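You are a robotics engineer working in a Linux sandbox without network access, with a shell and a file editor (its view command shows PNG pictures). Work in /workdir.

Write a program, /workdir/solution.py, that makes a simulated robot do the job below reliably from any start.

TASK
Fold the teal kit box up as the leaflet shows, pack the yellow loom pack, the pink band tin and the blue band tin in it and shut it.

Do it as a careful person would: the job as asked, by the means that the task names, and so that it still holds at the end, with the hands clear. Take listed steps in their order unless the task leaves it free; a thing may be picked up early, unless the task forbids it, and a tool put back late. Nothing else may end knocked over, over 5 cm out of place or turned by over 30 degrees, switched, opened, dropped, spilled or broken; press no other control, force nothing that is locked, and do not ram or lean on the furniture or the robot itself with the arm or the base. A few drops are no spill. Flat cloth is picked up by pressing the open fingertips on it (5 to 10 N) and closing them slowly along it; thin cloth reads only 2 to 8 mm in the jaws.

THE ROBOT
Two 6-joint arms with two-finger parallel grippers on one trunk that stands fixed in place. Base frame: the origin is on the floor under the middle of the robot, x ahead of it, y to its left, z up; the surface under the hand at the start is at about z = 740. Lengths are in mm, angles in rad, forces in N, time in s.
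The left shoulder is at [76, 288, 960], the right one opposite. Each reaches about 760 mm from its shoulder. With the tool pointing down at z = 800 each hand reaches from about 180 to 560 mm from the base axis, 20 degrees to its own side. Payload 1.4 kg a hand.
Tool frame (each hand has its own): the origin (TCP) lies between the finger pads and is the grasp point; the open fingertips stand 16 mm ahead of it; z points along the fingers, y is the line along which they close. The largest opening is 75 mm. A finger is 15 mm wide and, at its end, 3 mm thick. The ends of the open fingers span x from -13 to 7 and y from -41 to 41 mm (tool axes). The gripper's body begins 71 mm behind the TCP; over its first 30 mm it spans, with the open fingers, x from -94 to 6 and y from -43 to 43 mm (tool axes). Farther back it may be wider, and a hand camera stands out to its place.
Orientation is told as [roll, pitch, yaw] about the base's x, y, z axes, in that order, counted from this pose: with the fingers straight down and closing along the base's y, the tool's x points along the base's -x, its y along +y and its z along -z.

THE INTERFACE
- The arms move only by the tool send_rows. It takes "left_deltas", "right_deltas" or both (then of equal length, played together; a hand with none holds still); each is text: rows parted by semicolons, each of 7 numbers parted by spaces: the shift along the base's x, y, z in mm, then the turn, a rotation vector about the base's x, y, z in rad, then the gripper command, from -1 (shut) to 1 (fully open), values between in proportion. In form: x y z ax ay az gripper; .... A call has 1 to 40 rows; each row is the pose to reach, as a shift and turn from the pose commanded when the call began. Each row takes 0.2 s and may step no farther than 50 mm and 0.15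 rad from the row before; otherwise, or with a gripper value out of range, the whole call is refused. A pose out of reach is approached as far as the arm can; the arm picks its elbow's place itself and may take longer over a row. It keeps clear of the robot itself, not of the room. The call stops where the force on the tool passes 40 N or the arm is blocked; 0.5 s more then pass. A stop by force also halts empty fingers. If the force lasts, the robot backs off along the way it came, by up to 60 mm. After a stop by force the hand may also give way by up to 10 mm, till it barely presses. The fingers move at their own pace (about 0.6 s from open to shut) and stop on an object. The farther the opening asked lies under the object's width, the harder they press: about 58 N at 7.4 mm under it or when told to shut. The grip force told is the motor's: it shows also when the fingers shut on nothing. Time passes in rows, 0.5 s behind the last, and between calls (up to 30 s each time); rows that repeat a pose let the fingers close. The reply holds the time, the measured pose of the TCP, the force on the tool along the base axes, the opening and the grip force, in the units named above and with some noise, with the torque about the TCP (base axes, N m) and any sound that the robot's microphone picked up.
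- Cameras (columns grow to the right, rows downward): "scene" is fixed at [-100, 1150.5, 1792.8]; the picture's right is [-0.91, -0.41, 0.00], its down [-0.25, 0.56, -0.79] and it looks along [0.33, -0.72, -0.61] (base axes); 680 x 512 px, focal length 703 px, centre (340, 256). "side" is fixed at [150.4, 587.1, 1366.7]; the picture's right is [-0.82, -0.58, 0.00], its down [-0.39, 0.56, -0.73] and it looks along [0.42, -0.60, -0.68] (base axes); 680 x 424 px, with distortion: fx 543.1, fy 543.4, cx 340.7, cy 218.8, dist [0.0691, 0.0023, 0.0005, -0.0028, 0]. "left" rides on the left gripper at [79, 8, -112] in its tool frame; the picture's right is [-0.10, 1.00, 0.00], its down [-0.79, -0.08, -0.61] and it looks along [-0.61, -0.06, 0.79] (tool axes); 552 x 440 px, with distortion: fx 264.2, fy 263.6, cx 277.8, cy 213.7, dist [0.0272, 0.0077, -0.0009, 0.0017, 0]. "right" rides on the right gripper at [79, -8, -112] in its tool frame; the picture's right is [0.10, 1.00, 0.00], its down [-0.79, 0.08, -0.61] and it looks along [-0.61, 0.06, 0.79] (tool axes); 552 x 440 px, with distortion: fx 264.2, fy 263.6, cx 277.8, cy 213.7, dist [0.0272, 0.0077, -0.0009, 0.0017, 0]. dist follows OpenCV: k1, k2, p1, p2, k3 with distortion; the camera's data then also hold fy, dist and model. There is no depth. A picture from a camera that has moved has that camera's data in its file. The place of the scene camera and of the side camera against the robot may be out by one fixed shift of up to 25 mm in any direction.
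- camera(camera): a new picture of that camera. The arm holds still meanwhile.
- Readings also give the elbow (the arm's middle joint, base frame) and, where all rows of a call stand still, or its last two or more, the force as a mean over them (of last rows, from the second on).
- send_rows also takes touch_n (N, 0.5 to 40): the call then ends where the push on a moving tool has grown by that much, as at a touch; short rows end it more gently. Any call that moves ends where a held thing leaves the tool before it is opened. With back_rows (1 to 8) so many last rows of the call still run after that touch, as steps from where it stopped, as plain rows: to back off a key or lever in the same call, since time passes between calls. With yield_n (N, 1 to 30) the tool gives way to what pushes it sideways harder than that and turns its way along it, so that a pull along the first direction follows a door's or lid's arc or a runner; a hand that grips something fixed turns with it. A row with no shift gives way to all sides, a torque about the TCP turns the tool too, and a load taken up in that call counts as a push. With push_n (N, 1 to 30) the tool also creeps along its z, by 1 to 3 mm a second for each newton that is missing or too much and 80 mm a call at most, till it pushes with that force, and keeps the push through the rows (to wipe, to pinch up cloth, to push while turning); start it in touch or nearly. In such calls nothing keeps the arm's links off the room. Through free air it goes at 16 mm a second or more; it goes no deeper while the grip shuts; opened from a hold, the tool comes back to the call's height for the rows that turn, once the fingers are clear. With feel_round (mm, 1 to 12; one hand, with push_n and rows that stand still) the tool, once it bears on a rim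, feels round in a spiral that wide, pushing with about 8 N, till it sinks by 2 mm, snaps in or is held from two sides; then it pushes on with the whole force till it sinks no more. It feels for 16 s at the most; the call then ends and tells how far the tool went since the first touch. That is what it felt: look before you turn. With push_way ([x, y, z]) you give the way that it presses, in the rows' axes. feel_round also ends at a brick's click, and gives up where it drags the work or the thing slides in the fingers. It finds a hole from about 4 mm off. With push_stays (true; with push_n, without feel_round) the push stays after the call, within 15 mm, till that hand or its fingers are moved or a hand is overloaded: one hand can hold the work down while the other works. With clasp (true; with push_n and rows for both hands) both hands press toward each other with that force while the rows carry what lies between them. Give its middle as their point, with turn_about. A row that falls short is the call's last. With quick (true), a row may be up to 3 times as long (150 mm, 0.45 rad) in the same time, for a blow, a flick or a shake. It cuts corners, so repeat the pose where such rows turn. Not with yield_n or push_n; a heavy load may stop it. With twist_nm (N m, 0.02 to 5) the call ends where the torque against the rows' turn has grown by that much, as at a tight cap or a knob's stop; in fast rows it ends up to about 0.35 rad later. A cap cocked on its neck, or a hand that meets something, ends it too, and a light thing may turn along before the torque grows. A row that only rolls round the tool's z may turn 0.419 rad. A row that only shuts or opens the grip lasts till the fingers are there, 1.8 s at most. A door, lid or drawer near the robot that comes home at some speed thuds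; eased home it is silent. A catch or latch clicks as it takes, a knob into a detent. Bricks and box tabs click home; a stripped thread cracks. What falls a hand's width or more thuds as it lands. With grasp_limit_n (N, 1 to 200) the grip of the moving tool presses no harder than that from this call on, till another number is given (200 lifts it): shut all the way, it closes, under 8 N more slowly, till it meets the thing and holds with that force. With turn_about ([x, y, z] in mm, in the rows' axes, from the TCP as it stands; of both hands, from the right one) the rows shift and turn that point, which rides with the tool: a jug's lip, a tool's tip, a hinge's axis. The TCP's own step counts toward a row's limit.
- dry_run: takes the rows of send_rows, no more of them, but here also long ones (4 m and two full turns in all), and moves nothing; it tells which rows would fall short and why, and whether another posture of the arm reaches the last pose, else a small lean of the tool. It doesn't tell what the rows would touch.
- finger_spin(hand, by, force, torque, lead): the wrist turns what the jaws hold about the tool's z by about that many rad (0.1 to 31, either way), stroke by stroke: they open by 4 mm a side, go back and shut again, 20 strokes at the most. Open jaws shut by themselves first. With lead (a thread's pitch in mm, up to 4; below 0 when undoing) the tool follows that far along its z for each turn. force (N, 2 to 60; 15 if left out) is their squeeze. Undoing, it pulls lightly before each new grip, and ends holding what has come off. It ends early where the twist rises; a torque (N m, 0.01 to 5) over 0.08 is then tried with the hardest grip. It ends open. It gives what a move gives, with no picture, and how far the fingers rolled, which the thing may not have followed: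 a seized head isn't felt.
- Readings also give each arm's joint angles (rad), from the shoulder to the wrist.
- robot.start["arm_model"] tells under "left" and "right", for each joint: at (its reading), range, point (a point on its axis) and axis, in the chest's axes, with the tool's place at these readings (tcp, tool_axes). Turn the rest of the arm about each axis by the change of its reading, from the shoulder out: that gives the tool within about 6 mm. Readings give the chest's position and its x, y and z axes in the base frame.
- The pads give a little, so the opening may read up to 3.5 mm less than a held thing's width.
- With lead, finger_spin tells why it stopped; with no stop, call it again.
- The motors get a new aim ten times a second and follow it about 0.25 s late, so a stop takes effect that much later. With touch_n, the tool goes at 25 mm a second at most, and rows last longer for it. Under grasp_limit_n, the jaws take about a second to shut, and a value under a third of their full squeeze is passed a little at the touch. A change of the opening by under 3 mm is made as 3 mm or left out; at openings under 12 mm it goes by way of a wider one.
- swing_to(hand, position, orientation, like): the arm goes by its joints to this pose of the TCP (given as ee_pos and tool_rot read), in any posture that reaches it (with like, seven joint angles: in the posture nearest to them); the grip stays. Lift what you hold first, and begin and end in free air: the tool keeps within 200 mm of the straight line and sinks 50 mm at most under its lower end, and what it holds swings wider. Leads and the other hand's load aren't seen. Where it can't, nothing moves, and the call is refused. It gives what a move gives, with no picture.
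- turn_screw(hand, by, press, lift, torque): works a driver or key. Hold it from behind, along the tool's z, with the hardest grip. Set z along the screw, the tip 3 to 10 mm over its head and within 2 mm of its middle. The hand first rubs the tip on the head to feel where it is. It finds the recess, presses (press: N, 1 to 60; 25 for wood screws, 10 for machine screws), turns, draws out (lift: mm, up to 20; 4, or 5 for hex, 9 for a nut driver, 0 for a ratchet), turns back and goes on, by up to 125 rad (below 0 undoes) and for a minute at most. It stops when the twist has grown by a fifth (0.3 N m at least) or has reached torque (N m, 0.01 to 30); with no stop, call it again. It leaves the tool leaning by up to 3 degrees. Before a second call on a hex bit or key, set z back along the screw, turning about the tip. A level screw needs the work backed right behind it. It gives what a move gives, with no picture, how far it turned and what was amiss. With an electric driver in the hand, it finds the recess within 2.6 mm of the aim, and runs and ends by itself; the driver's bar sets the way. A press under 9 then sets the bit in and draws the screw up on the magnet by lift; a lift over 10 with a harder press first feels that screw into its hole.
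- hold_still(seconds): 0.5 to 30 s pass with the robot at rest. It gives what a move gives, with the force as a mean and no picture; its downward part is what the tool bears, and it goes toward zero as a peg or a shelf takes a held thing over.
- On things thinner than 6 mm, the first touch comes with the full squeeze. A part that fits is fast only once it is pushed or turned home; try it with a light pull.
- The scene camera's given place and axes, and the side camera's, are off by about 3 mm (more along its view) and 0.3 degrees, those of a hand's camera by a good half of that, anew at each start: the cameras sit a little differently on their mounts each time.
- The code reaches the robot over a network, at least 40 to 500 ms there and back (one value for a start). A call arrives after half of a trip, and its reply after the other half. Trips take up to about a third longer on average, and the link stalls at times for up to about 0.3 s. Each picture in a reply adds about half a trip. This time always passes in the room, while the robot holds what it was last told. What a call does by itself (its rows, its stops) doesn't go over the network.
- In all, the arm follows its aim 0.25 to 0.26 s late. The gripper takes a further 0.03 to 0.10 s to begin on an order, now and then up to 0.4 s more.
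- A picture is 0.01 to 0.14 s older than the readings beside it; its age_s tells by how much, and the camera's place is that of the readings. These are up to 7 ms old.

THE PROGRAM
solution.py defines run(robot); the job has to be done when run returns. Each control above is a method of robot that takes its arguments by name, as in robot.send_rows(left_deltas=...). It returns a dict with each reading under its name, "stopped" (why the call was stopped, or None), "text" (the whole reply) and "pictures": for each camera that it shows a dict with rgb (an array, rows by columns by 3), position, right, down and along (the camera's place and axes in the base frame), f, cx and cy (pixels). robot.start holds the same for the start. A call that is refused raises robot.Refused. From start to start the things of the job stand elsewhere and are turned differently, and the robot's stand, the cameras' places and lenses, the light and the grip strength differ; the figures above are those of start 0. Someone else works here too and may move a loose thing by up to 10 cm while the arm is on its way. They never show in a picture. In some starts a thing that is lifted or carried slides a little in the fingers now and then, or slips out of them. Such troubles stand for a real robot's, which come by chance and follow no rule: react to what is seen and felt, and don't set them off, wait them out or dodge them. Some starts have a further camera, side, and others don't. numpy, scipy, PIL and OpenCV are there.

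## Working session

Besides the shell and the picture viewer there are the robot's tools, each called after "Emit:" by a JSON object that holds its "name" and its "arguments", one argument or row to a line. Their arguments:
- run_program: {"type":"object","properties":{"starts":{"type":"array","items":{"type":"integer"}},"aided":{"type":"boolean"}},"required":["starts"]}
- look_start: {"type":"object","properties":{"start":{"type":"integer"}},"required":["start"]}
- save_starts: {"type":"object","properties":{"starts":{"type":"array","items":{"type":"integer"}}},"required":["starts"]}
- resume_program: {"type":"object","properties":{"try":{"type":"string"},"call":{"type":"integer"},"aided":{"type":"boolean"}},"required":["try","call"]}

Start 0 reads:
clock: 0.0
left_ee_pos: [327.1, 75.6, 951.8]
left_tool_rot: [0.002, -0.007, 0.0]
left_wrist_force: [-0.3, 0.6, 0.0]
left_ft_torque: [0.02, 0.03, 0.01]
left_grip_width: 75.0
left_finger_force: 0.0
left_joint angles: [0.628, 0.431, 0.0, 1.408, 1.297, 1.576, 0.628]
left_elbow: [165.9, 223.0, 1200.0]
right_ee_pos: [340.7, -200.4, 951.7]
right_tool_rot: [0.007, -0.003, -0.001]
right_wrist_force: [0.1, -0.6, 0.2]
right_ft_torque: [-0.01, -0.03, -0.03]
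right_grip_width: 75.0
right_finger_force: 0.0
right_joint angles: [0.295, 0.258, 0.0, 1.644, 1.234, 1.566, 0.297]
right_elbow: [144.0, -275.1, 1215.0]
chest position: [-0.1, -0.0, 959.9]
chest axes: [[1.0, 0.0, 0.0], [0.0, 1.0, 0.0], [0.0, 0.0, 1.0]]
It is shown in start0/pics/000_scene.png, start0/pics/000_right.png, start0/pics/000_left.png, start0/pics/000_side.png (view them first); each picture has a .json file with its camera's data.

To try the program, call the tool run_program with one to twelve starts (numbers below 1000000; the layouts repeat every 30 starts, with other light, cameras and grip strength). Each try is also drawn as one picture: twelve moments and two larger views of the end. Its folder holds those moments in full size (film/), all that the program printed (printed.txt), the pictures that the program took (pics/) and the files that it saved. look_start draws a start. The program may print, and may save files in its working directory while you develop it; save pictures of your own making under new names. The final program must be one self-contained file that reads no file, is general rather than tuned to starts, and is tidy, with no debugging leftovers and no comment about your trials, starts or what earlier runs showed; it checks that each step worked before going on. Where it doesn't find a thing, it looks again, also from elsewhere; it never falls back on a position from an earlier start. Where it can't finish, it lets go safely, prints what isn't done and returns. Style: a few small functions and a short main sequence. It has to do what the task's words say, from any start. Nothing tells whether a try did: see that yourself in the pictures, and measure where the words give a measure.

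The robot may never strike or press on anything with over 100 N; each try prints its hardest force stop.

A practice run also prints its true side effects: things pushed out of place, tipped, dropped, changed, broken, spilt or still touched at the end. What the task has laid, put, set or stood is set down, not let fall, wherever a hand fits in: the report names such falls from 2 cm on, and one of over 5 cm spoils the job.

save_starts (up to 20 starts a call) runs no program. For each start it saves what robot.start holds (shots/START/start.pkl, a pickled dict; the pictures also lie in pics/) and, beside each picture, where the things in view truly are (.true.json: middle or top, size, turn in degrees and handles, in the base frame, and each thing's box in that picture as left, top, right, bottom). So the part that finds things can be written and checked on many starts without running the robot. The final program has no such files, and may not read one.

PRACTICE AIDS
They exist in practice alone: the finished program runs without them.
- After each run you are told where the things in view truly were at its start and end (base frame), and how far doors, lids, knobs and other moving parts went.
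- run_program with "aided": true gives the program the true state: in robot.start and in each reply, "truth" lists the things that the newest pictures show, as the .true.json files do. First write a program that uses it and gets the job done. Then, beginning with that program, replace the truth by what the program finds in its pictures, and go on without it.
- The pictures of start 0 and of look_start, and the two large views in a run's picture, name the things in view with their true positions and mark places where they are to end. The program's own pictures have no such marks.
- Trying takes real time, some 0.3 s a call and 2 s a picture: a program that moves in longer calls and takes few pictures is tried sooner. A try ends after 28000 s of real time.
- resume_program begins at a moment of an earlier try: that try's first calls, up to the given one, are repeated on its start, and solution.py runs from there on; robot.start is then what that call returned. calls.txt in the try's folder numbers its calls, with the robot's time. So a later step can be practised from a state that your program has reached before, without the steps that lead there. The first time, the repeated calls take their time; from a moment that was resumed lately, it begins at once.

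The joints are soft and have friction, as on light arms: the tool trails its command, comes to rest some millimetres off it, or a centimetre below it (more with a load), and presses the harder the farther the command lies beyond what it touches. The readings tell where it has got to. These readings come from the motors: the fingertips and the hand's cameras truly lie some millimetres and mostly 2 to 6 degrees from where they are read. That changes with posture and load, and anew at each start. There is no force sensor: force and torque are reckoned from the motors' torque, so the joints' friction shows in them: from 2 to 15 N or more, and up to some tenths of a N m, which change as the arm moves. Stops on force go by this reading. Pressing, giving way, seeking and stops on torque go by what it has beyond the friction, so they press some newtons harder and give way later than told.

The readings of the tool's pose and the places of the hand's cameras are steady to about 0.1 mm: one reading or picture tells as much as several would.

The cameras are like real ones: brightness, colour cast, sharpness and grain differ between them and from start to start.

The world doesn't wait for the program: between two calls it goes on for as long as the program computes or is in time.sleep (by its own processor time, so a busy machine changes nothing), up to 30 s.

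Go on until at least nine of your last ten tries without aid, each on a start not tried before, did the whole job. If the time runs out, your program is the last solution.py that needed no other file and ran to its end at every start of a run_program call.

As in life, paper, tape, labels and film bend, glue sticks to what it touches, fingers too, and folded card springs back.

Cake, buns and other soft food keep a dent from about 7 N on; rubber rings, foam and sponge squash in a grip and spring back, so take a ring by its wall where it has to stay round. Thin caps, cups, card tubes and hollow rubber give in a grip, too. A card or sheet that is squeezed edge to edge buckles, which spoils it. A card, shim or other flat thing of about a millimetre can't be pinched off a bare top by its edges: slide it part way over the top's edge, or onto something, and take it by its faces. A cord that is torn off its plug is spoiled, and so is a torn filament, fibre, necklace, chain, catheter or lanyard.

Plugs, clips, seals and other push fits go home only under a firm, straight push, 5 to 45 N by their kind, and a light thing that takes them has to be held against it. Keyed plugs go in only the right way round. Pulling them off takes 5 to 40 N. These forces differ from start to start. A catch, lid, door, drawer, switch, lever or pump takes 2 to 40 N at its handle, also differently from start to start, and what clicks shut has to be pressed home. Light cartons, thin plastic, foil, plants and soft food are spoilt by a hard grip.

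```bash
cd /workdir; ls -laR . | head -50; cat start0/pics/*.json; nproc; free -g; python3 -c "import cv2, scipy, numpy; print(cv2.__version__, scipy.__version__, numpy.__version__)"; pip list 2>/dev/null
```

```text
.:
total 16
drwxr-xr-x  4 agent agent 4096 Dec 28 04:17 .
drwxr-xr-x 22 root  root  4096 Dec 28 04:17 ..
drwxr-xr-x  2 agent agent 4096 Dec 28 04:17 pics
drwxr-xr-x  3 agent agent 4096 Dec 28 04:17 start0

./pics:
total 8
drwxr-xr-x 2 agent agent 4096 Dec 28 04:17 .
drwxr-xr-x 4 agent agent 4096 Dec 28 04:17 ..

./start0:
total 12
drwxr-xr-x 3 agent agent 4096 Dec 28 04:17 .
drwxr-xr-x 4 agent agent 4096 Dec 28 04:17 ..
drwxr-xr-x 2 agent agent 4096 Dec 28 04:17 pics

./start0/pics:
total 1588
drwxr-xr-x 2 agent agent   4096 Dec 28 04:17 .
drwxr-xr-x 3 agent agent   4096 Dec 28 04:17 ..
-rw-r--r-- 1 agent agent    271 Jan  1  1970 000_left.json
-rw-r--r-- 1 agent agent 323879 Jan  1  1970 000_left.png
-rw-r--r-- 1 agent agent    274 Jan  1  1970 000_right.json
-rw-r--r-- 1 agent agent 380507 Jan  1  1970 000_right.png
-rw-r--r-- 1 agent agent    198 Jan  1  1970 000_scene.json
-rw-r--r-- 1 agent agent 485971 Jan  1  1970 000_scene.png
-rw-r--r-- 1 agent agent    272 Jan  1  1970 000_side.json
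-rw-r--r-- 1 agent agent 402674 Jan  1  1970 000_side.png
{"position": [246.6, 83.6, 1063.3], "right": [0.096, 0.9954, 0.002], "down": [0.783, -0.0767, 0.6173], "along": [0.6146, -0.0578, -0.7867], "f": 264.2, "cx": 277.8, "cy": 213.7, "fy": 263.6, "dist": [0.0272, 0.0077, -0.0009, 0.0017, 0], "model": "radial", "age_s": 0.044}{"position": [262.9, -208.9, 1063.3], "right": [-0.0963, 0.9954, 0.0053], "down": [0.7849, 0.0727, 0.6153], "along": [0.612, 0.0634, -0.7883], "f": 264.2, "cx": 277.8, "cy": 213.7, "fy": 263.6, "dist": [0.0272, 0.0077, -0.0009, 0.0017, 0], "model": "radial", "age_s": 0.019}{"position": [-100.0, 1150.5, 1792.8], "right": [-0.9109, -0.4126, 0.0], "down": [-0.2532, 0.559, -0.7895], "along": [0.3258, -0.7192, -0.6137], "f": 703.4, "cx": 340.0, "cy": 256.0, "age_s": 0.036}{"position": [150.4, 587.1, 1366.7], "right": [-0.8175, -0.5759, 0.0], "down": [-0.394, 0.5593, -0.7293], "along": [0.42, -0.5962, -0.6842], "f": 543.1, "cx": 340.7, "cy": 218.8, "fy": 543.4, "dist": [0.0691, 0.0023, 0.0005, -0.0028, 0], "model": "radial", "age_s": 0.036}2
               total        used        free      shared  buff/cache   available
Mem:               3           0           3           0           0           3
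Swap:              0           0           0
4.12.0 1.16.1 2.3.5
```

View /workdir/start0/pics/000_scene.png

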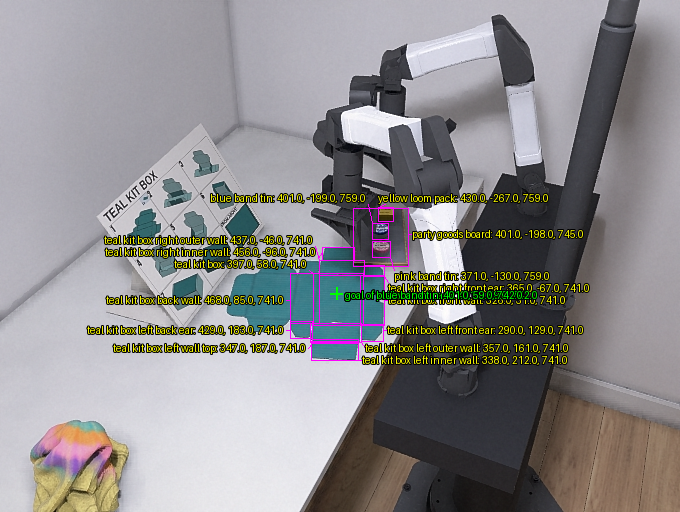

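View /workdir/start0/pics/000_right.png

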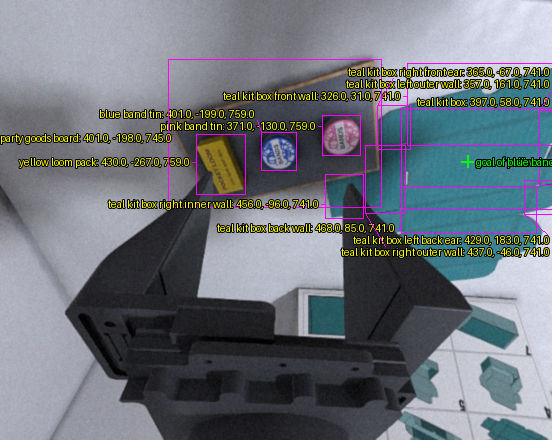

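View /workdir/start0/pics/000_left.png

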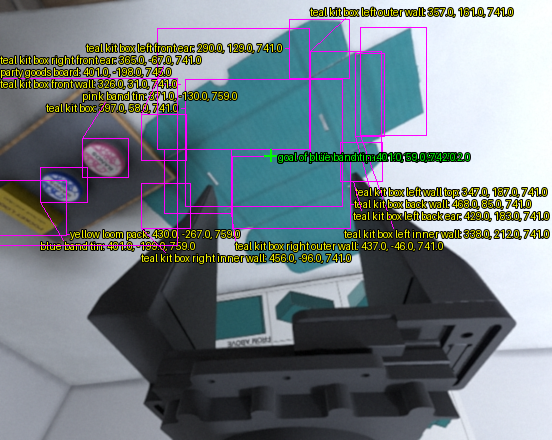

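View /workdir/start0/pics/000_side.png

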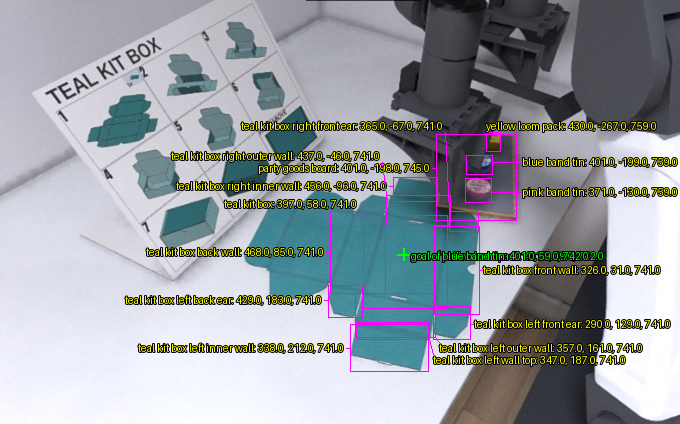

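Emit:
{"name": "save_starts", "arguments": {
  "starts": [0,1,2,3,4,5,6,7,8,9,10,11,12,13,14]
}}

```text
shots/0: start.pkl, pics/000_scene.true.json, pics/000_right.true.json, pics/000_left.true.json, pics/000_side.true.json
shots/1: start.pkl, pics/000_scene.true.json, pics/000_right.true.json, pics/000_left.true.json, pics/000_side.true.json
shots/2: start.pkl, pics/000_scene.true.json, pics/000_right.true.json, pics/000_left.true.json, pics/000_side.true.json
shots/3: start.pkl, pics/000_scene.true.json, pics/000_right.true.json, pics/000_left.true.json, pics/000_side.true.json
shots/4: start.pkl, pics/000_scene.true.json, pics/000_right.true.json, pics/000_left.true.json, pics/000_side.true.json
shots/5: start.pkl, pics/000_scene.true.json, pics/000_right.true.json, pics/000_left.true.json, pics/000_side.true.json
shots/6: start.pkl, pics/000_scene.true.json, pics/000_right.true.json, pics/000_left.true.json, pics/000_side.true.json
shots/7: start.pkl, pics/000_scene.true.json, pics/000_right.true.json, pics/000_left.true.json, pics/000_side.true.json
shots/8: start.pkl, pics/000_scene.true.json, pics/000_right.true.json, pics/000_left.true.json, pics/000_side.true.json
shots/9: start.pkl, pics/000_scene.true.json, pics/000_right.true.json, pics/000_left.true.json, pics/000_side.true.json
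shots/10: start.pkl, pics/000_scene.true.json, pics/000_right.true.json, pics/000_left.true.json, pics/000_side.true.json
shots/11: start.pkl, pics/000_scene.true.json, pics/000_right.true.json, pics/000_left.true.json, pics/000_side.true.json
shots/12: start.pkl, pics/000_scene.true.json, pics/000_right.true.json, pics/000_left.true.json, pics/000_side.true.json
shots/13: start.pkl, pics/000_scene.true.json, pics/000_right.true.json, pics/000_left.true.json, pics/000_side.true.json
shots/14: start.pkl, pics/000_scene.true.json, pics/000_right.true.json, pics/000_left.true.json, pics/000_side.true.json
```

```bash
cd /workdir; ls -R shots/0; cat shots/0/pics/000_scene.true.json; echo; python3 -c "
import pickle
s=pickle.load(open('shots/0/start.pkl','rb'))
for k,v in s.items():
    if k=='pictures':
        for c,p in v.items(): print(c,{a:(b if a!='rgb' else b.shape) for a,b in p.items()})
    else: print(k,repr(v))
"
```

```text
shots/0:
pics
start.pkl

shots/0/pics:
000_left.json
000_left.png
000_left.true.json
000_right.json
000_right.png
000_right.true.json
000_scene.json
000_scene.png
000_scene.true.json
000_side.json
000_side.png
000_side.true.json
{"time_s": 0.0, "things": [{"name": "teal kit box", "centre": [397.0, 58.0, 741.0], "size": [171.0, 102.0, 2.0], "yaw": -69.0, "tilt": 0, "foot_top_z": [740.0, 742.0], "box": [313, 273, 363, 325]}, {"name": "yellow loom pack", "centre": [430.0, -267.0, 759.0], "size": [70.0, 34.0, 20.0], "yaw": -157.0, "tilt": 1, "foot_top_z": [748.0, 769.0], "box": [378, 207, 393, 221]}, {"name": "teal kit box inside", "top": [401.0, 59.0, 742.0], "size": [132.0, 76.0], "yaw": -69.0}, {"name": "pink band tin", "centre": [371.0, -130.0, 759.0], "size": [42.0, 42.0, 19.0], "yaw": -157.0, "tilt": 1, "foot_top_z": [749.0, 769.0], "box":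 [372, 241, 390, 257]}, {"name": "blue band tin", "centre": [401.0, -199.0, 759.0], "size": [42.0, 42.0, 19.0], "yaw": -157.0, "tilt": 1, "foot_top_z": [749.0, 768.0], "box": [372, 223, 388, 239]}, {"name": "teal kit box front wall", "centre": [326.0, 31.0, 741.0], "moves": "turns", "axis": [-0.36, 0.93, 0.0], "pivot": [349.0, 39.0, 741.0], "now": 0.0, "shut_open": [90.0, 0.0], "box": [360, 275, 384, 325]}, {"name": "party goods board", "centre": [401.0, -198.0, 745.0], "size": [130.0, 240.0, 8.0], "yaw": -157.0, "tilt": 1, "foot_top_z": [740.0, 750.0], "box": [353, 208, 408, 266]}, {"name": "teal kit box left front ear", "centre": [290.0, 129.0, 741.0], "handles": [[287.0, 147.0, 741.0]], "moves": "turns", "axis": [0.93, 0.36, 0.0], "pivot": [296.0, 108.0, 741.0], "now": 0.0, "shut_open": [90.0, 0.0], "box": [361, 324, 383, 341]}, {"name": "teal kit box left outer wall", "centre": [357.0, 161.0, 741.0], "moves": "turns", "axis": [0.93, 0.36, 0.0], "pivot": [366.0, 138.0, 741.0], "now": -0.0, "shut_open": [90.0, 0.0], "box": [310, 323, 361, 342]}, {"name": "teal kit box left wall top", "centre": [347.0, 187.0, 741.0], "moves": "turns", "axis": [0.93, 0.36, 0.0], "pivot": [348.0, 185.0, 741.0], "now": 0.0, "shut_open": [90.0, 0.0], "box": [312, 339, 358, 343]}, {"name": "teal kit box left inner wall", "centre": [338.0, 212.0, 741.0], "handles": [[332.0, 228.0, 741.0]], "moves": "turns", "axis": [0.93, 0.36, 0.0], "pivot": [347.0, 189.0, 741.0], "now": 0.0, "shut_open": [90.0, 0.0], "box": [311, 341, 358, 360]}, {"name": "teal kit box right front ear", "centre": [365.0, -67.0, 741.0], "handles": [[375.0, -82.0, 741.0]], "moves": "turns", "axis": [-0.93, -0.36, 0.0], "pivot": [355.0, -48.0, 741.0], "now": -0.1, "shut_open": [90.0, 0.0], "box": [364, 265, 384, 276]}, {"name":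 "teal kit box back wall", "centre": [468.0, 85.0, 741.0], "moves": "turns", "axis": [0.36, -0.93, 0.0], "pivot": [445.0, 76.0, 741.0], "now": -0.1, "shut_open": [90.0, 0.0], "box": [290, 273, 319, 323]}, {"name": "teal kit box left back ear", "centre": [429.0, 183.0, 741.0], "handles": [[419.0, 197.0, 741.0]], "moves": "turns", "axis": [0.93, 0.36, 0.0], "pivot": [439.0, 163.0, 741.0], "now": 0.0, "shut_open": [90.0, 0.0], "box": [290, 321, 312, 338]}, {"name": "teal kit box right inner wall", "centre": [456.0, -96.0, 741.0], "handles": [[462.0, -112.0, 741.0]], "moves": "turns", "axis": [-0.93, -0.36, 0.0], "pivot": [447.0, -74.0, 741.0], "now": -0.0, "shut_open": [90.0, 0.0], "box": [322, 247, 354, 260]}, {"name": "teal kit box right outer wall", "centre": [437.0, -46.0, 741.0], "moves": "turns", "axis": [-0.93, -0.36, 0.0], "pivot": [428.0, -22.0, 741.0], "now": -0.1, "shut_open": [90.0, 0.0], "box": [319, 260, 364, 275]}]}
stopped None
text 'clock: 0.0\nleft_ee_pos: [327.1, 75.6, 951.8]\nleft_tool_rot: [0.002, -0.007, 0.0]\nleft_wrist_force: [-0.3, 0.6, 0.0]\nleft_ft_torque: [0.02, 0.03, 0.01]\nleft_grip_width: 75.0\nleft_finger_force: 0.0\nleft_joint angles: [0.628, 0.431, 0.0, 1.408, 1.297, 1.576, 0.628]\nleft_elbow: [165.9, 223.0, 1200.0]\nright_ee_pos: [340.7, -200.4, 951.7]\nright_tool_rot: [0.007, -0.003, -0.001]\nright_wrist_force: [0.1, -0.6, 0.2]\nright_ft_torque: [-0.01, -0.03, -0.03]\nright_grip_width: 75.0\nright_finger_force: 0.0\nright_joint angles: [0.295, 0.258, 0.0, 1.644, 1.234, 1.566, 0.297]\nright_elbow: [144.0, -275.1, 1215.0]\nchest position: [-0.1, -0.0, 959.9]\nchest axes: [[1.0, 0.0, 0.0], [0.0, 1.0, 0.0], [0.0, 0.0, 1.0]]'
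clock 0.0
left_ee_pos [327.1, 75.6, 951.8]
left_tool_rot [0.002, -0.007, 0.0]
left_wrist_force [-0.3, 0.6, 0.0]
left_ft_torque [0.02, 0.03, 0.01]
left_grip_width 75.0
left_finger_force 0.0
left_joint angles [0.628, 0.431, 0.0, 1.408, 1.297, 1.576, 0.628]
left_elbow [165.9, 223.0, 1200.0]
right_ee_pos [340.7, -200.4, 951.7]
right_tool_rot [0.007, -0.003, -0.001]
right_wrist_force [0.1, -0.6, 0.2]
right_ft_torque [-0.01, -0.03, -0.03]
right_grip_width 75.0
right_finger_force 0.0
right_joint angles [0.295, 0.258, 0.0, 1.644, 1.234, 1.566, 0.297]
right_elbow [144.0, -275.1, 1215.0]
chest position [-0.1, -0.0, 959.9]
chest axes [[1.0, 0.0, 0.0], [0.0, 1.0, 0.0], [0.0, 0.0, 1.0]]
scene {'position': array([-100. , 1150.5, 1792.8]), 'right': array([-0.9109, -0.4126,  0.    ]), 'down': array([-0.2532,  0.559 , -0.7895]), 'along': array([ 0.3258, -0.7192, -0.6137]), 'f': 703.4, 'cx': 340.0, 'cy': 256.0, 'age_s': 0.036, 'rgb': (512, 680, 3)}
right {'position': array([ 262.9, -208.9, 1063.3]), 'right': array([-0.0963,  0.9954,  0.0053]), 'down': array([0.7849, 0.0727, 0.6153]), 'along': array([ 0.612 ,  0.0634, -0.7883]), 'f': 264.2, 'cx': 277.8, 'cy': 213.7, 'fy': 263.6, 'dist': array([ 0.0272,  0.0077, -0.0009,  0.0017,  0.    ]), 'model': 'radial', 'age_s': 0.019, 'rgb': (440, 552, 3)}
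left {'position': array([ 246.6,   83.6, 1063.3]), 'right': array([0.096 , 0.9954, 0.002 ]), 'down': array([ 0.783 , -0.0767,  0.6173]), 'along': array([ 0.6146, -0.0578, -0.7867]), 'f': 264.2, 'cx': 277.8, 'cy': 213.7, 'fy': 263.6, 'dist': array([ 0.0272,  0.0077, -0.0009,  0.0017,  0.    ]), 'model': 'radial', 'age_s': 0.044, 'rgb': (440, 552, 3)}
side {'position': array([ 150.4,  587.1, 1366.7]), 'right': array([-0.8175, -0.5759,  0.    ]), 'down': array([-0.394 ,  0.5593, -0.7293]), 'along': array([ 0.42  , -0.5962, -0.6842]), 'f': 543.1, 'cx': 340.7, 'cy': 218.8, 'fy': 543.4, 'dist': array([ 0.0691,  0.0023,  0.0005, -0.0028,  0.    ]), 'model': 'radial', 'age_s': 0.036, 'rgb': (424, 680, 3)}
arm_model {'left': {'at': [0.62745, 0.43162, 0.0, 1.40883, 1.29678, 1.57621, 0.62814], 'range': [[-2.58309, 3.01942], [-1.53589, 2.05949], [0.0, 0.0], [0.03491, 3.05433], [-1.53589, 1.53589], [0.03491, 3.10669], [-2.05949, 2.05949]], 'point': [[60.0, 300.0, -40.9], [76.2, 288.2, 0.0], [76.2, 288.2, 0.0], [165.6, 223.4, 239.8], [369.7, 75.4, 232.4], [401.9, 52.0, 158.6], [370.2, 75.3, 123.1]], 'axis': [[0.0, 0.0, -1.0], [0.5871, 0.8095, 0.0], [0.0, 0.0, 0.0], [0.5871, 0.8095, 0.0], [0.5871, 0.8095, 0.0], [0.8095, -0.5871, 0.0044], [-0.0068, -0.0018, 1.0]], 'slides': [False, False, False, False, False, False, False], 'tcp': [327.1, 75.5, -8.2], 'tool_axes': [[-1.0, -0.0007, -0.0068], [-0.0007, 1.0, 0.0018], [0.0068, 0.0018, -1.0]]}, 'right': {'at': [0.29479, 0.25813, 0.0, 1.64393, 1.23412, 1.56573, 0.29618], 'range': [[-2.58309, 3.01942], [-1.53589, 2.05949], [0.0, 0.0], [0.03491, 3.05433], [-1.53589, 1.53589], [0.03491, 3.10669], [-2.05949, 2.05949]], 'point': [[60.0, -300.0, -40.9], [79.1, -294.2, 0.0], [79.1, -294.2, 0.0], [143.6, -274.6, 255.3], [384.0, -201.6, 232.3], [422.2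, -190.0, 158.5], [384.5, -201.3, 123.0]], 'axis': [[0.0, 0.0, 1.0], [-0.2905, 0.9569, 0.0], [0.0, 0.0, 0.0], [-0.2905, 0.9569, 0.0], [-0.2905, 0.9569, 0.0], [-0.9569, -0.2905, -0.0054], [0.0037, 0.0064, -1.0]], 'slides': [False, False, False, False, False, False, False], 'tcp': [341.0, -200.4, -8.1], 'tool_axes': [[-1.0, 0.0014, -0.0037], [0.0014, 1.0, 0.0064], [0.0037, 0.0064, -1.0]]}}
```

```bash
cd /workdir; python3 -c "
import json,glob
for s in range(15):
    T={}
    for f in sorted(glob.glob(f'shots/{s}/pics/*.true.json')):
        for t in json.load(open(f))['things']: T[t['name']]=t
    print('==',s)
    for n,t in T.items():
        if s==0 or 'moves' not in t: print('  ',{k:v for k,v in t.items() if k!='box'})
"
python3 -c "
import pickle,cv2,numpy as np
ims=[]
for s in range(15):
    st=pickle.load(open(f'shots/{s}/start.pkl','rb'))
    print(s,st['left_ee_pos'],st['right_ee_pos'],st['chest position'],list(st['pictures']),st['pictures']['scene']['position'],st['pictures']['side']['position'], st['pictures']['left']['f'], st['pictures']['left']['rgb'].shape)
    ims.append(st['pictures']['side']['rgb'])
M=np.vstack([np.hstack(ims[i:i+3]) for i in range(0,15,3)])
cv2.imwrite('pics/m.png',M[:,:,::-1])
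"
```

```text
== 0
   {'name': 'teal kit box', 'centre': [397.0, 58.0, 741.0], 'size': [171.0, 102.0, 2.0], 'yaw': -69.0, 'tilt': 0, 'foot_top_z': [740.0, 742.0]}
   {'name': 'yellow loom pack', 'centre': [430.0, -267.0, 759.0], 'size': [70.0, 34.0, 20.0], 'yaw': -157.0, 'tilt': 1, 'foot_top_z': [748.0, 769.0]}
   {'name': 'teal kit box inside', 'top': [401.0, 59.0, 742.0], 'size': [132.0, 76.0], 'yaw': -69.0}
   {'name': 'pink band tin', 'centre': [371.0, -130.0, 759.0], 'size': [42.0, 42.0, 19.0], 'yaw': -157.0, 'tilt': 1, 'foot_top_z': [749.0, 769.0]}
   {'name': 'blue band tin', 'centre': [401.0, -199.0, 759.0], 'size': [42.0, 42.0, 19.0], 'yaw': -157.0, 'tilt': 1, 'foot_top_z': [749.0, 768.0]}
   {'name': 'teal kit box front wall', 'centre': [326.0, 31.0, 741.0], 'moves': 'turns', 'axis': [-0.36, 0.93, 0.0], 'pivot': [349.0, 39.0, 741.0], 'now': 0.0, 'shut_open': [90.0, 0.0]}
   {'name': 'party goods board', 'centre': [401.0, -198.0, 745.0], 'size': [130.0, 240.0, 8.0], 'yaw': -157.0, 'tilt': 1, 'foot_top_z': [740.0, 750.0]}
   {'name': 'teal kit box left front ear', 'centre': [290.0, 129.0, 741.0], 'handles': [[287.0, 147.0, 741.0]], 'moves': 'turns', 'axis': [0.93, 0.36, 0.0], 'pivot': [296.0, 108.0, 741.0], 'now': 0.0, 'shut_open': [90.0, 0.0]}
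   {'name': 'teal kit box left outer wall', 'centre': [357.0, 161.0, 741.0], 'moves': 'turns', 'axis': [0.93, 0.36, 0.0], 'pivot': [366.0, 138.0, 741.0], 'now': -0.0, 'shut_open': [90.0, 0.0]}
   {'name': 'teal kit box left wall top', 'centre': [347.0, 187.0, 741.0], 'moves': 'turns', 'axis': [0.93, 0.36, 0.0], 'pivot': [348.0, 185.0, 741.0], 'now': 0.0, 'shut_open': [90.0, 0.0]}
   {'name': 'teal kit box left inner wall', 'centre': [338.0, 212.0, 741.0], 'handles': [[332.0, 228.0, 741.0]], 'moves': 'turns', 'axis': [0.93, 0.36, 0.0], 'pivot': [347.0, 189.0, 741.0], 'now': 0.0, 'shut_open': [90.0, 0.0]}
   {'name': 'teal kit box right front ear', 'centre': [365.0, -67.0, 741.0], 'handles': [[375.0, -82.0, 741.0]], 'moves': 'turns', 'axis': [-0.93, -0.36, 0.0], 'pivot': [355.0, -48.0, 741.0], 'now': -0.1, 'shut_open': [90.0, 0.0]}
   {'name': 'teal kit box back wall', 'centre': [468.0, 85.0, 741.0], 'moves': 'turns', 'axis': [0.36, -0.93, 0.0], 'pivot': [445.0, 76.0, 741.0], 'now': -0.1, 'shut_open': [90.0, 0.0]}
   {'name': 'teal kit box left back ear', 'centre': [429.0, 183.0, 741.0], 'handles': [[419.0, 197.0, 741.0]], 'moves': 'turns', 'axis': [0.93, 0.36, 0.0], 'pivot': [439.0, 163.0, 741.0], 'now': 0.0, 'shut_open': [90.0, 0.0]}
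   {'name': 'teal kit box right inner wall', 'centre': [456.0, -96.0, 741.0], 'handles': [[462.0, -112.0, 741.0]], 'moves': 'turns', 'axis': [-0.93, -0.36, 0.0], 'pivot': [447.0, -74.0, 741.0], 'now': -0.0, 'shut_open': [90.0, 0.0]}
   {'name': 'teal kit box right outer wall', 'centre': [437.0, -46.0, 741.0], 'moves': 'turns', 'axis': [-0.93, -0.36, 0.0], 'pivot': [428.0, -22.0, 741.0], 'now': -0.1, 'shut_open': [90.0, 0.0]}
== 1
   {'name': 'teal kit box', 'centre': [444.0, 160.0, 741.0], 'size': [171.0, 102.0, 2.0], 'yaw': -109.0, 'tilt': 0, 'foot_top_z': [740.0, 742.0]}
   {'name': 'yellow loom pack', 'centre': [568.0, -207.0, 758.0], 'size': [70.0, 34.0, 20.0], 'yaw': -97.0, 'tilt': 0, 'foot_top_z': [748.0, 768.0]}
   {'name': 'teal kit box inside', 'top': [448.0, 159.0, 742.0], 'size': [132.0, 76.0], 'yaw': -109.0}
   {'name': 'pink band tin', 'centre': [419.0, -190.0, 757.0], 'size': [42.0, 42.0, 19.0], 'yaw': -97.0, 'tilt': 0, 'foot_top_z': [748.0, 767.0]}
   {'name': 'blue band tin', 'centre': [494.0, -198.0, 757.0], 'size': [42.0, 42.0, 19.0], 'yaw': -97.0, 'tilt': 0, 'foot_top_z': [748.0, 767.0]}
   {'name': 'party goods board', 'centre': [494.0, -198.0, 744.0], 'size': [130.0, 240.0, 8.0], 'yaw': -97.0, 'tilt': 0, 'foot_top_z': [740.0, 748.0]}
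== 2
   {'name': 'teal kit box', 'centre': [277.0, 108.0, 741.0], 'size': [171.0, 102.0, 2.0], 'yaw': -106.0, 'tilt': 0, 'foot_top_z': [740.0, 742.0]}
   {'name': 'yellow loom pack', 'centre': [504.0, -254.0, 758.0], 'size': [70.0, 34.0, 20.0], 'yaw': -99.0, 'tilt': 0, 'foot_top_z': [748.0, 768.0]}
   {'name': 'teal kit box inside', 'top': [281.0, 107.0, 742.0], 'size': [132.0, 76.0], 'yaw': -106.0}
   {'name': 'pink band tin', 'centre': [356.0, -231.0, 757.0], 'size': [42.0, 42.0, 19.0], 'yaw': -99.0, 'tilt': 0, 'foot_top_z': [748.0, 767.0]}
   {'name': 'blue band tin', 'centre': [430.0, -243.0, 757.0], 'size': [42.0, 42.0, 19.0], 'yaw': -99.0, 'tilt': 0, 'foot_top_z': [748.0, 767.0]}
   {'name': 'party goods board', 'centre': [430.0, -243.0, 744.0], 'size': [130.0, 240.0, 8.0], 'yaw': -99.0, 'tilt': 0, 'foot_top_z': [740.0, 748.0]}
== 3
   {'name': 'teal kit box', 'centre': [405.0, -4.0, 741.0], 'size': [171.0, 102.0, 2.0], 'yaw': -71.0, 'tilt': 0, 'foot_top_z': [740.0, 742.0]}
   {'name': 'yellow loom pack', 'centre': [502.0, -392.0, 758.0], 'size': [70.0, 34.0, 20.0], 'yaw': -152.0, 'tilt': 0, 'foot_top_z': [748.0, 768.0]}
   {'name': 'teal kit box inside', 'top': [409.0, -3.0, 742.0], 'size': [132.0, 76.0], 'yaw': -71.0}
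   {'name': 'pink band tin', 'centre': [431.0, -260.0, 757.0], 'size': [42.0, 42.0, 19.0], 'yaw': -152.0, 'tilt': 0, 'foot_top_z': [748.0, 767.0]}
   {'name': 'blue band tin', 'centre': [466.0, -326.0, 757.0], 'size': [42.0, 42.0, 19.0], 'yaw': -152.0, 'tilt': 0, 'foot_top_z': [748.0, 767.0]}
   {'name': 'party goods board', 'centre': [466.0, -326.0, 744.0], 'size': [130.0, 240.0, 8.0], 'yaw': -152.0, 'tilt': 0, 'foot_top_z': [740.0, 748.0]}
== 4
   {'name': 'teal kit box', 'centre': [405.0, 92.0, 741.0], 'size': [171.0, 102.0, 2.0], 'yaw': -60.0, 'tilt': 0, 'foot_top_z': [740.0, 742.0]}
   {'name': 'yellow loom pack', 'centre': [477.0, -282.0, 759.0], 'size': [70.0, 34.0, 20.0], 'yaw': 165.0, 'tilt': 0, 'foot_top_z': [748.0, 769.0]}
   {'name': 'teal kit box inside', 'top': [409.0, 94.0, 742.0], 'size': [132.0, 76.0], 'yaw': -60.0}
   {'name': 'pink band tin', 'centre': [515.0, -137.0, 759.0], 'size': [42.0, 42.0, 19.0], 'yaw': 165.0, 'tilt': 0, 'foot_top_z': [749.0, 769.0]}
   {'name': 'blue band tin', 'centre': [496.0, -210.0, 758.0], 'size': [42.0, 42.0, 19.0], 'yaw': 165.0, 'tilt': 0, 'foot_top_z': [749.0, 768.0]}
   {'name': 'party goods board', 'centre': [496.0, -210.0, 745.0], 'size': [130.0, 240.0, 8.0], 'yaw': 165.0, 'tilt': 0, 'foot_top_z': [740.0, 750.0]}
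== 5
   {'name': 'teal kit box', 'centre': [448.0, 177.0, 741.0], 'size': [171.0, 102.0, 2.0], 'yaw': -79.0, 'tilt': 0, 'foot_top_z': [740.0, 742.0]}
   {'name': 'yellow loom pack', 'centre': [628.0, -120.0, 758.0], 'size': [70.0, 34.0, 20.0], 'yaw': -20.0, 'tilt': 0, 'foot_top_z': [748.0, 768.0]}
   {'name': 'teal kit box inside', 'top': [452.0, 178.0, 742.0], 'size': [132.0, 76.0], 'yaw': -79.0}
   {'name': 'pink band tin', 'centre': [577.0, -261.0, 757.0], 'size': [42.0, 42.0, 19.0], 'yaw': -20.0, 'tilt': 0, 'foot_top_z': [748.0, 767.0]}
   {'name': 'blue band tin', 'centre': [602.0, -191.0, 757.0], 'size': [42.0, 42.0, 19.0], 'yaw': -20.0, 'tilt': 0, 'foot_top_z': [748.0, 767.0]}
   {'name': 'party goods board', 'centre': [602.0, -191.0, 744.0], 'size': [130.0, 240.0, 8.0], 'yaw': -20.0, 'tilt': 0, 'foot_top_z': [740.0, 748.0]}
== 6
   {'name': 'teal kit box', 'centre': [297.0, 91.0, 741.0], 'size': [171.0, 102.0, 2.0], 'yaw': -100.0, 'tilt': 0, 'foot_top_z': [740.0, 742.0]}
   {'name': 'yellow loom pack', 'centre': [249.0, -148.0, 760.0], 'size': [70.0, 34.0, 20.0], 'yaw': 22.0, 'tilt': 0, 'foot_top_z': [749.0, 770.0]}
   {'name': 'teal kit box inside', 'top': [301.0, 90.0, 742.0], 'size': [132.0, 76.0], 'yaw': -100.0}
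   {'name': 'pink band tin', 'centre': [305.0, -287.0, 758.0], 'size': [42.0, 42.0, 19.0], 'yaw': 22.0, 'tilt': 0, 'foot_top_z': [748.0, 768.0]}
   {'name': 'blue band tin', 'centre': [277.0, -218.0, 759.0], 'size': [42.0, 42.0, 19.0], 'yaw': 22.0, 'tilt': 0, 'foot_top_z': [749.0, 768.0]}
== 7
   {'name': 'teal kit box', 'centre': [294.0, 234.0, 741.0], 'size': [171.0, 102.0, 2.0], 'yaw': -97.0, 'tilt': 0, 'foot_top_z': [740.0, 742.0]}
   {'name': 'yellow loom pack', 'centre': [476.0, -275.0, 758.0], 'size': [70.0, 34.0, 20.0], 'yaw': -136.0, 'tilt': 0, 'foot_top_z': [748.0, 768.0]}
   {'name': 'teal kit box inside', 'top': [298.0, 234.0, 742.0], 'size': [132.0, 76.0], 'yaw': -97.0}
   {'name': 'pink band tin', 'centre': [373.0, -166.0, 757.0], 'size': [42.0, 42.0, 19.0], 'yaw': -136.0, 'tilt': 0, 'foot_top_z': [748.0, 767.0]}
   {'name': 'blue band tin', 'centre': [424.0, -221.0, 757.0], 'size': [42.0, 42.0, 19.0], 'yaw': -136.0, 'tilt': 0, 'foot_top_z': [748.0, 767.0]}
== 8
   {'name': 'teal kit box', 'centre': [395.0, 168.0, 741.0], 'size': [171.0, 102.0, 2.0], 'yaw': -71.0, 'tilt': 0, 'foot_top_z': [740.0, 742.0]}
   {'name': 'yellow loom pack', 'centre': [550.0, -297.0, 758.0], 'size': [70.0, 34.0, 20.0], 'yaw': -121.0, 'tilt': 0, 'foot_top_z': [748.0, 768.0]}
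   {'name': 'teal kit box inside', 'top': [398.0, 169.0, 742.0], 'size': [132.0, 76.0], 'yaw': -71.0}
   {'name': 'pink band tin', 'centre': [421.0, -220.0, 757.0], 'size': [42.0, 42.0, 19.0], 'yaw': -121.0, 'tilt': 0, 'foot_top_z': [748.0, 767.0]}
   {'name': 'blue band tin', 'centre': [486.0, -258.0, 757.0], 'size': [42.0, 42.0, 19.0], 'yaw': -121.0, 'tilt': 0, 'foot_top_z': [748.0, 767.0]}
== 9
   {'name': 'teal kit box', 'centre': [286.0, 107.0, 741.0], 'size': [171.0, 102.0, 2.0], 'yaw': -75.0, 'tilt': 0, 'foot_top_z': [740.0, 742.0]}
   {'name': 'yellow loom pack', 'centre': [292.0, -330.0, 758.0], 'size': [70.0, 34.0, 20.0], 'yaw': 171.0, 'tilt': 0, 'foot_top_z': [748.0, 768.0]}
   {'name': 'teal kit box inside', 'top': [290.0, 108.0, 742.0], 'size': [132.0, 76.0], 'yaw': -75.0}
   {'name': 'pink band tin', 'centre': [316.0, -181.0, 757.0], 'size': [42.0, 42.0, 19.0], 'yaw': 171.0, 'tilt': 0, 'foot_top_z': [748.0, 767.0]}
   {'name': 'blue band tin', 'centre': [304.0, -256.0, 757.0], 'size': [42.0, 42.0, 19.0], 'yaw': 171.0, 'tilt': 0, 'foot_top_z': [748.0, 767.0]}
   {'name': 'party goods board', 'centre': [304.0, -256.0, 744.0], 'size': [130.0, 240.0, 8.0], 'yaw': 171.0, 'tilt': 0, 'foot_top_z': [740.0, 748.0]}
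== 10
   {'name': 'teal kit box', 'centre': [277.0, 181.0, 741.0], 'size': [171.0, 102.0, 2.0], 'yaw': -93.0, 'tilt': 0, 'foot_top_z': [740.0, 742.0]}
   {'name': 'yellow loom pack', 'centre': [457.0, -241.0, 758.0], 'size': [70.0, 34.0, 20.0], 'yaw': -119.0, 'tilt': 0, 'foot_top_z': [748.0, 768.0]}
   {'name': 'teal kit box inside', 'top': [281.0, 181.0, 742.0], 'size': [132.0, 76.0], 'yaw': -93.0}
   {'name': 'pink band tin', 'centre': [325.0, -169.0, 757.0], 'size': [42.0, 42.0, 19.0], 'yaw': -119.0, 'tilt': 0, 'foot_top_z': [748.0, 767.0]}
   {'name': 'blue band tin', 'centre': [391.0, -205.0, 757.0], 'size': [42.0, 42.0, 19.0], 'yaw': -119.0, 'tilt': 0, 'foot_top_z': [748.0, 767.0]}
   {'name': 'party goods board', 'centre': [391.0, -205.0, 744.0], 'size': [130.0, 240.0, 8.0], 'yaw': -119.0, 'tilt': 0, 'foot_top_z': [740.0, 748.0]}
== 11
   {'name': 'teal kit box', 'centre': [436.0, 145.0, 741.0], 'size': [171.0, 102.0, 2.0], 'yaw': -78.0, 'tilt': 0, 'foot_top_z': [740.0, 742.0]}
   {'name': 'yellow loom pack', 'centre': [426.0, -85.0, 760.0], 'size': [70.0, 34.0, 20.0], 'yaw': 16.0, 'tilt': 0, 'foot_top_z': [750.0, 770.0]}
   {'name': 'teal kit box inside', 'top': [440.0, 145.0, 742.0], 'size': [132.0, 76.0], 'yaw': -78.0}
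   {'name': 'pink band tin', 'centre': [467.0, -229.0, 758.0], 'size': [42.0, 42.0, 19.0], 'yaw': 16.0, 'tilt': 0, 'foot_top_z': [748.0, 768.0]}
   {'name': 'blue band tin', 'centre': [447.0, -157.0, 759.0], 'size': [42.0, 42.0, 19.0], 'yaw': 16.0, 'tilt': 0, 'foot_top_z': [749.0, 768.0]}
   {'name': 'party goods board', 'centre': [447.0, -157.0, 745.0], 'size': [130.0, 240.0, 8.0], 'yaw': 16.0, 'tilt': 0, 'foot_top_z': [740.0, 750.0]}
== 12
   {'name': 'teal kit box', 'centre': [381.0, 54.0, 741.0], 'size': [171.0, 102.0, 2.0], 'yaw': -86.0, 'tilt': 0, 'foot_top_z': [740.0, 742.0]}
   {'name': 'yellow loom pack', 'centre': [412.0, -181.0, 760.0], 'size': [70.0, 34.0, 20.0], 'yaw': -15.0, 'tilt': 0, 'foot_top_z': [750.0, 770.0]}
   {'name': 'teal kit box inside', 'top': [385.0, 54.0, 742.0], 'size': [132.0, 76.0], 'yaw': -86.0}
   {'name': 'pink band tin', 'centre': [373.0, -325.0, 758.0], 'size': [42.0, 42.0, 19.0], 'yaw': -15.0, 'tilt': 0, 'foot_top_z': [748.0, 768.0]}
   {'name': 'blue band tin', 'centre': [393.0, -253.0, 759.0], 'size': [42.0, 42.0, 19.0], 'yaw': -15.0, 'tilt': 0, 'foot_top_z': [749.0, 768.0]}
   {'name': 'party goods board', 'centre': [393.0, -253.0, 745.0], 'size': [130.0, 240.0, 8.0], 'yaw': -15.0, 'tilt': 0, 'foot_top_z': [740.0, 750.0]}
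== 13
   {'name': 'teal kit box', 'centre': [280.0, 148.0, 741.0], 'size': [171.0, 102.0, 2.0], 'yaw': -106.0, 'tilt': 0, 'foot_top_z': [740.0, 742.0]}
   {'name': 'yellow loom pack', 'centre': [472.0, -222.0, 758.0], 'size': [70.0, 34.0, 20.0], 'yaw': -112.0, 'tilt': 0, 'foot_top_z': [748.0, 768.0]}
   {'name': 'teal kit box inside', 'top': [284.0, 146.0, 742.0], 'size': [132.0, 76.0], 'yaw': -106.0}
   {'name': 'pink band tin', 'centre': [333.0, -166.0, 757.0], 'size': [42.0, 42.0, 19.0], 'yaw': -112.0, 'tilt': 0, 'foot_top_z': [748.0, 767.0]}
   {'name': 'blue band tin', 'centre': [402.0, -194.0, 757.0], 'size': [42.0, 42.0, 19.0], 'yaw': -112.0, 'tilt': 0, 'foot_top_z': [748.0, 767.0]}
   {'name': 'party goods board', 'centre': [402.0, -194.0, 744.0], 'size': [130.0, 240.0, 8.0], 'yaw': -112.0, 'tilt': 0, 'foot_top_z': [740.0, 748.0]}
== 14
   {'name': 'teal kit box', 'centre': [350.0, 238.0, 741.0], 'size': [171.0, 102.0, 2.0], 'yaw': -121.0, 'tilt': 0, 'foot_top_z': [740.0, 742.0]}
   {'name': 'yellow loom pack', 'centre': [446.0, -214.0, 758.0], 'size': [70.0, 34.0, 20.0], 'yaw': -146.0, 'tilt': 0, 'foot_top_z': [748.0, 768.0]}
   {'name': 'teal kit box inside', 'top': [354.0, 236.0, 742.0], 'size': [132.0, 76.0], 'yaw': -121.0}
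   {'name': 'pink band tin', 'centre': [362.0, -90.0, 757.0], 'size': [42.0, 42.0, 19.0], 'yaw': -146.0, 'tilt': 0, 'foot_top_z': [748.0, 767.0]}
   {'name': 'blue band tin', 'centre': [404.0, -152.0, 757.0], 'size': [42.0, 42.0, 19.0], 'yaw': -146.0, 'tilt': 0, 'foot_top_z': [748.0, 767.0]}
0 [327.1, 75.6, 951.8] [340.7, -200.4, 951.7] [-0.1, -0.0, 959.9] ['scene', 'right', 'left', 'side'] [-100.  1150.5 1792.8] [ 150.4  587.1 1366.7] 264.2 (440, 552, 3)
1 [314.0, 113.9, 976.7] [295.6, -155.9, 1019.5] [-0.0, 0.1, 960.0] ['scene', 'right', 'left', 'side'] [ 317.6  772.8 1316.7] [ 172.9 1413.6 1678.3] 264.2 (440, 552, 3)
2 [326.0, 79.9, 951.6] [373.2, -244.4, 951.7] [0.1, 0.1, 959.9] ['scene', 'right', 'left', 'side'] [ 721.5  438.8 1483. ] [ -34.4  786.2 1725.3] 264.2 (440, 552, 3)
3 [272.9, 28.2, 952.7] [357.0, -298.8, 952.0] [0.1, -0.0, 960.0] ['scene', 'right', 'left', 'side'] [ 636.7  756.  1652.9] [  91.   419.3 1430.8] 264.2 (440, 552, 3)
4 [267.8, 62.2, 976.2] [333.2, -212.3, 952.1] [0.0, 0.0, 960.1] ['scene', 'right', 'left', 'side'] [ 264.9  628.2 1490.1] [ 122.5 1166.6 1992.3] 264.2 (440, 552, 3)
5 [305.7, 138.7, 998.3] [355.6, -171.2, 951.8] [0.2, 0.1, 959.8] ['scene', 'right', 'left', 'side'] [ 151.9  590.2 1482.1] [ 955.2  674.6 1791.8] 264.2 (440, 552, 3)
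6 [271.4, 40.1, 952.4] [284.7, -173.7, 1018.4] [-0.0, 0.1, 960.0] ['scene', 'right', 'left', 'side'] [ 779.6   40.6 1585.9] [-148.5  823.2 1633.8] 264.2 (440, 552, 3)
7 [359.4, 165.8, 951.9] [322.1, -94.4, 975.4] [-0.1, 0.1, 960.1] ['scene', 'right', 'left', 'side'] [  90.5  678.8 1492.2] [ 797.4  499.1 1492.1] 264.2 (440, 552, 3)
8 [321.3, 96.3, 951.9] [243.5, -481.9, 1000.5] [0.1, -0.1, 960.0] ['scene', 'right', 'left', 'side'] [ 370.6  597.4 1531.4] [ 872.6 -446.9 1583.9] 264.2 (440, 552, 3)
9 [271.7, 24.8, 979.3] [315.0, -236.7, 951.9] [-0.0, 0.0, 960.2] ['scene', 'right', 'left', 'side'] [ 793.9 -143.  1583.6] [ 234.7  471.2 1583. ] 264.2 (440, 552, 3)
10 [260.7, 79.4, 998.3] [310.3, -123.8, 952.5] [0.1, 0.0, 960.1] ['scene', 'right', 'left', 'side'] [ -22.8  697.9 1333.8] [ 783.1  288.7 1561.6] 264.2 (440, 552, 3)
11 [312.9, 115.4, 996.2] [357.8, -167.0, 951.8] [-0.1, -0.0, 960.1] ['scene', 'right', 'left', 'side'] [ 639.   504.2 1540.2] [-235.   732.9 2126.8] 264.2 (440, 552, 3)
12 [270.1, 47.3, 952.4] [307.7, -247.4, 1013.7] [0.1, 0.1, 960.0] ['scene', 'right', 'left', 'side'] [ 508.8  573.3 1439.5] [-318.7  987.4 1849.3] 264.2 (440, 552, 3)
13 [315.2, 114.6, 988.4] [357.5, -167.3, 951.9] [-0.0, -0.1, 959.9] ['scene', 'right', 'left', 'side'] [ 289.   747.6 1321.5] [ 811.1 -406.2 1386.9] 264.2 (440, 552, 3)
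14 [301.4, 144.0, 1013.8] [278.3, -440.2, 1006.2] [-0.1, -0.1, 960.1] ['scene', 'right', 'left', 'side'] [-338.7  758.1 2184.7] [ 618.1  537.8 1579.3] 264.2 (440, 552, 3)
```

Emit:
{"name": "save_starts", "arguments": {
  "starts": [15,16,17,18,19,20,21,22,23,24,25,26,27,28,29]
}}

```text
shots/15: start.pkl, pics/000_scene.true.json, pics/000_right.true.json, pics/000_left.true.json, pics/000_side.true.json
shots/16: start.pkl, pics/000_scene.true.json, pics/000_right.true.json, pics/000_left.true.json, pics/000_side.true.json
shots/17: start.pkl, pics/000_scene.true.json, pics/000_right.true.json, pics/000_left.true.json, pics/000_side.true.json
shots/18: start.pkl, pics/000_scene.true.json, pics/000_right.true.json, pics/000_left.true.json, pics/000_side.true.json
shots/19: start.pkl, pics/000_scene.true.json, pics/000_right.true.json, pics/000_left.true.json, pics/000_side.true.json
shots/20: start.pkl, pics/000_scene.true.json, pics/000_right.true.json, pics/000_left.true.json, pics/000_side.true.json
shots/21: start.pkl, pics/000_scene.true.json, pics/000_right.true.json, pics/000_left.true.json, pics/000_side.true.json
shots/22: start.pkl, pics/000_scene.true.json, pics/000_right.true.json, pics/000_left.true.json, pics/000_side.true.json
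shots/23: start.pkl, pics/000_scene.true.json, pics/000_right.true.json, pics/000_left.true.json, pics/000_side.true.json
shots/24: start.pkl, pics/000_scene.true.json, pics/000_right.true.json, pics/000_left.true.json, pics/000_side.true.json
shots/25: start.pkl, pics/000_scene.true.json, pics/000_right.true.json, pics/000_left.true.json, pics/000_side.true.json
shots/26: start.pkl, pics/000_scene.true.json, pics/000_right.true.json, pics/000_left.true.json, pics/000_side.true.json
shots/27: start.pkl, pics/000_scene.true.json, pics/000_right.true.json, pics/000_left.true.json, pics/000_side.true.json
shots/28: start.pkl, pics/000_scene.true.json, pics/000_right.true.json, pics/000_left.true.json, pics/000_side.true.json
shots/29: start.pkl, pics/000_scene.true.json, pics/000_right.true.json, pics/000_left.true.json, pics/000_side.true.json
```

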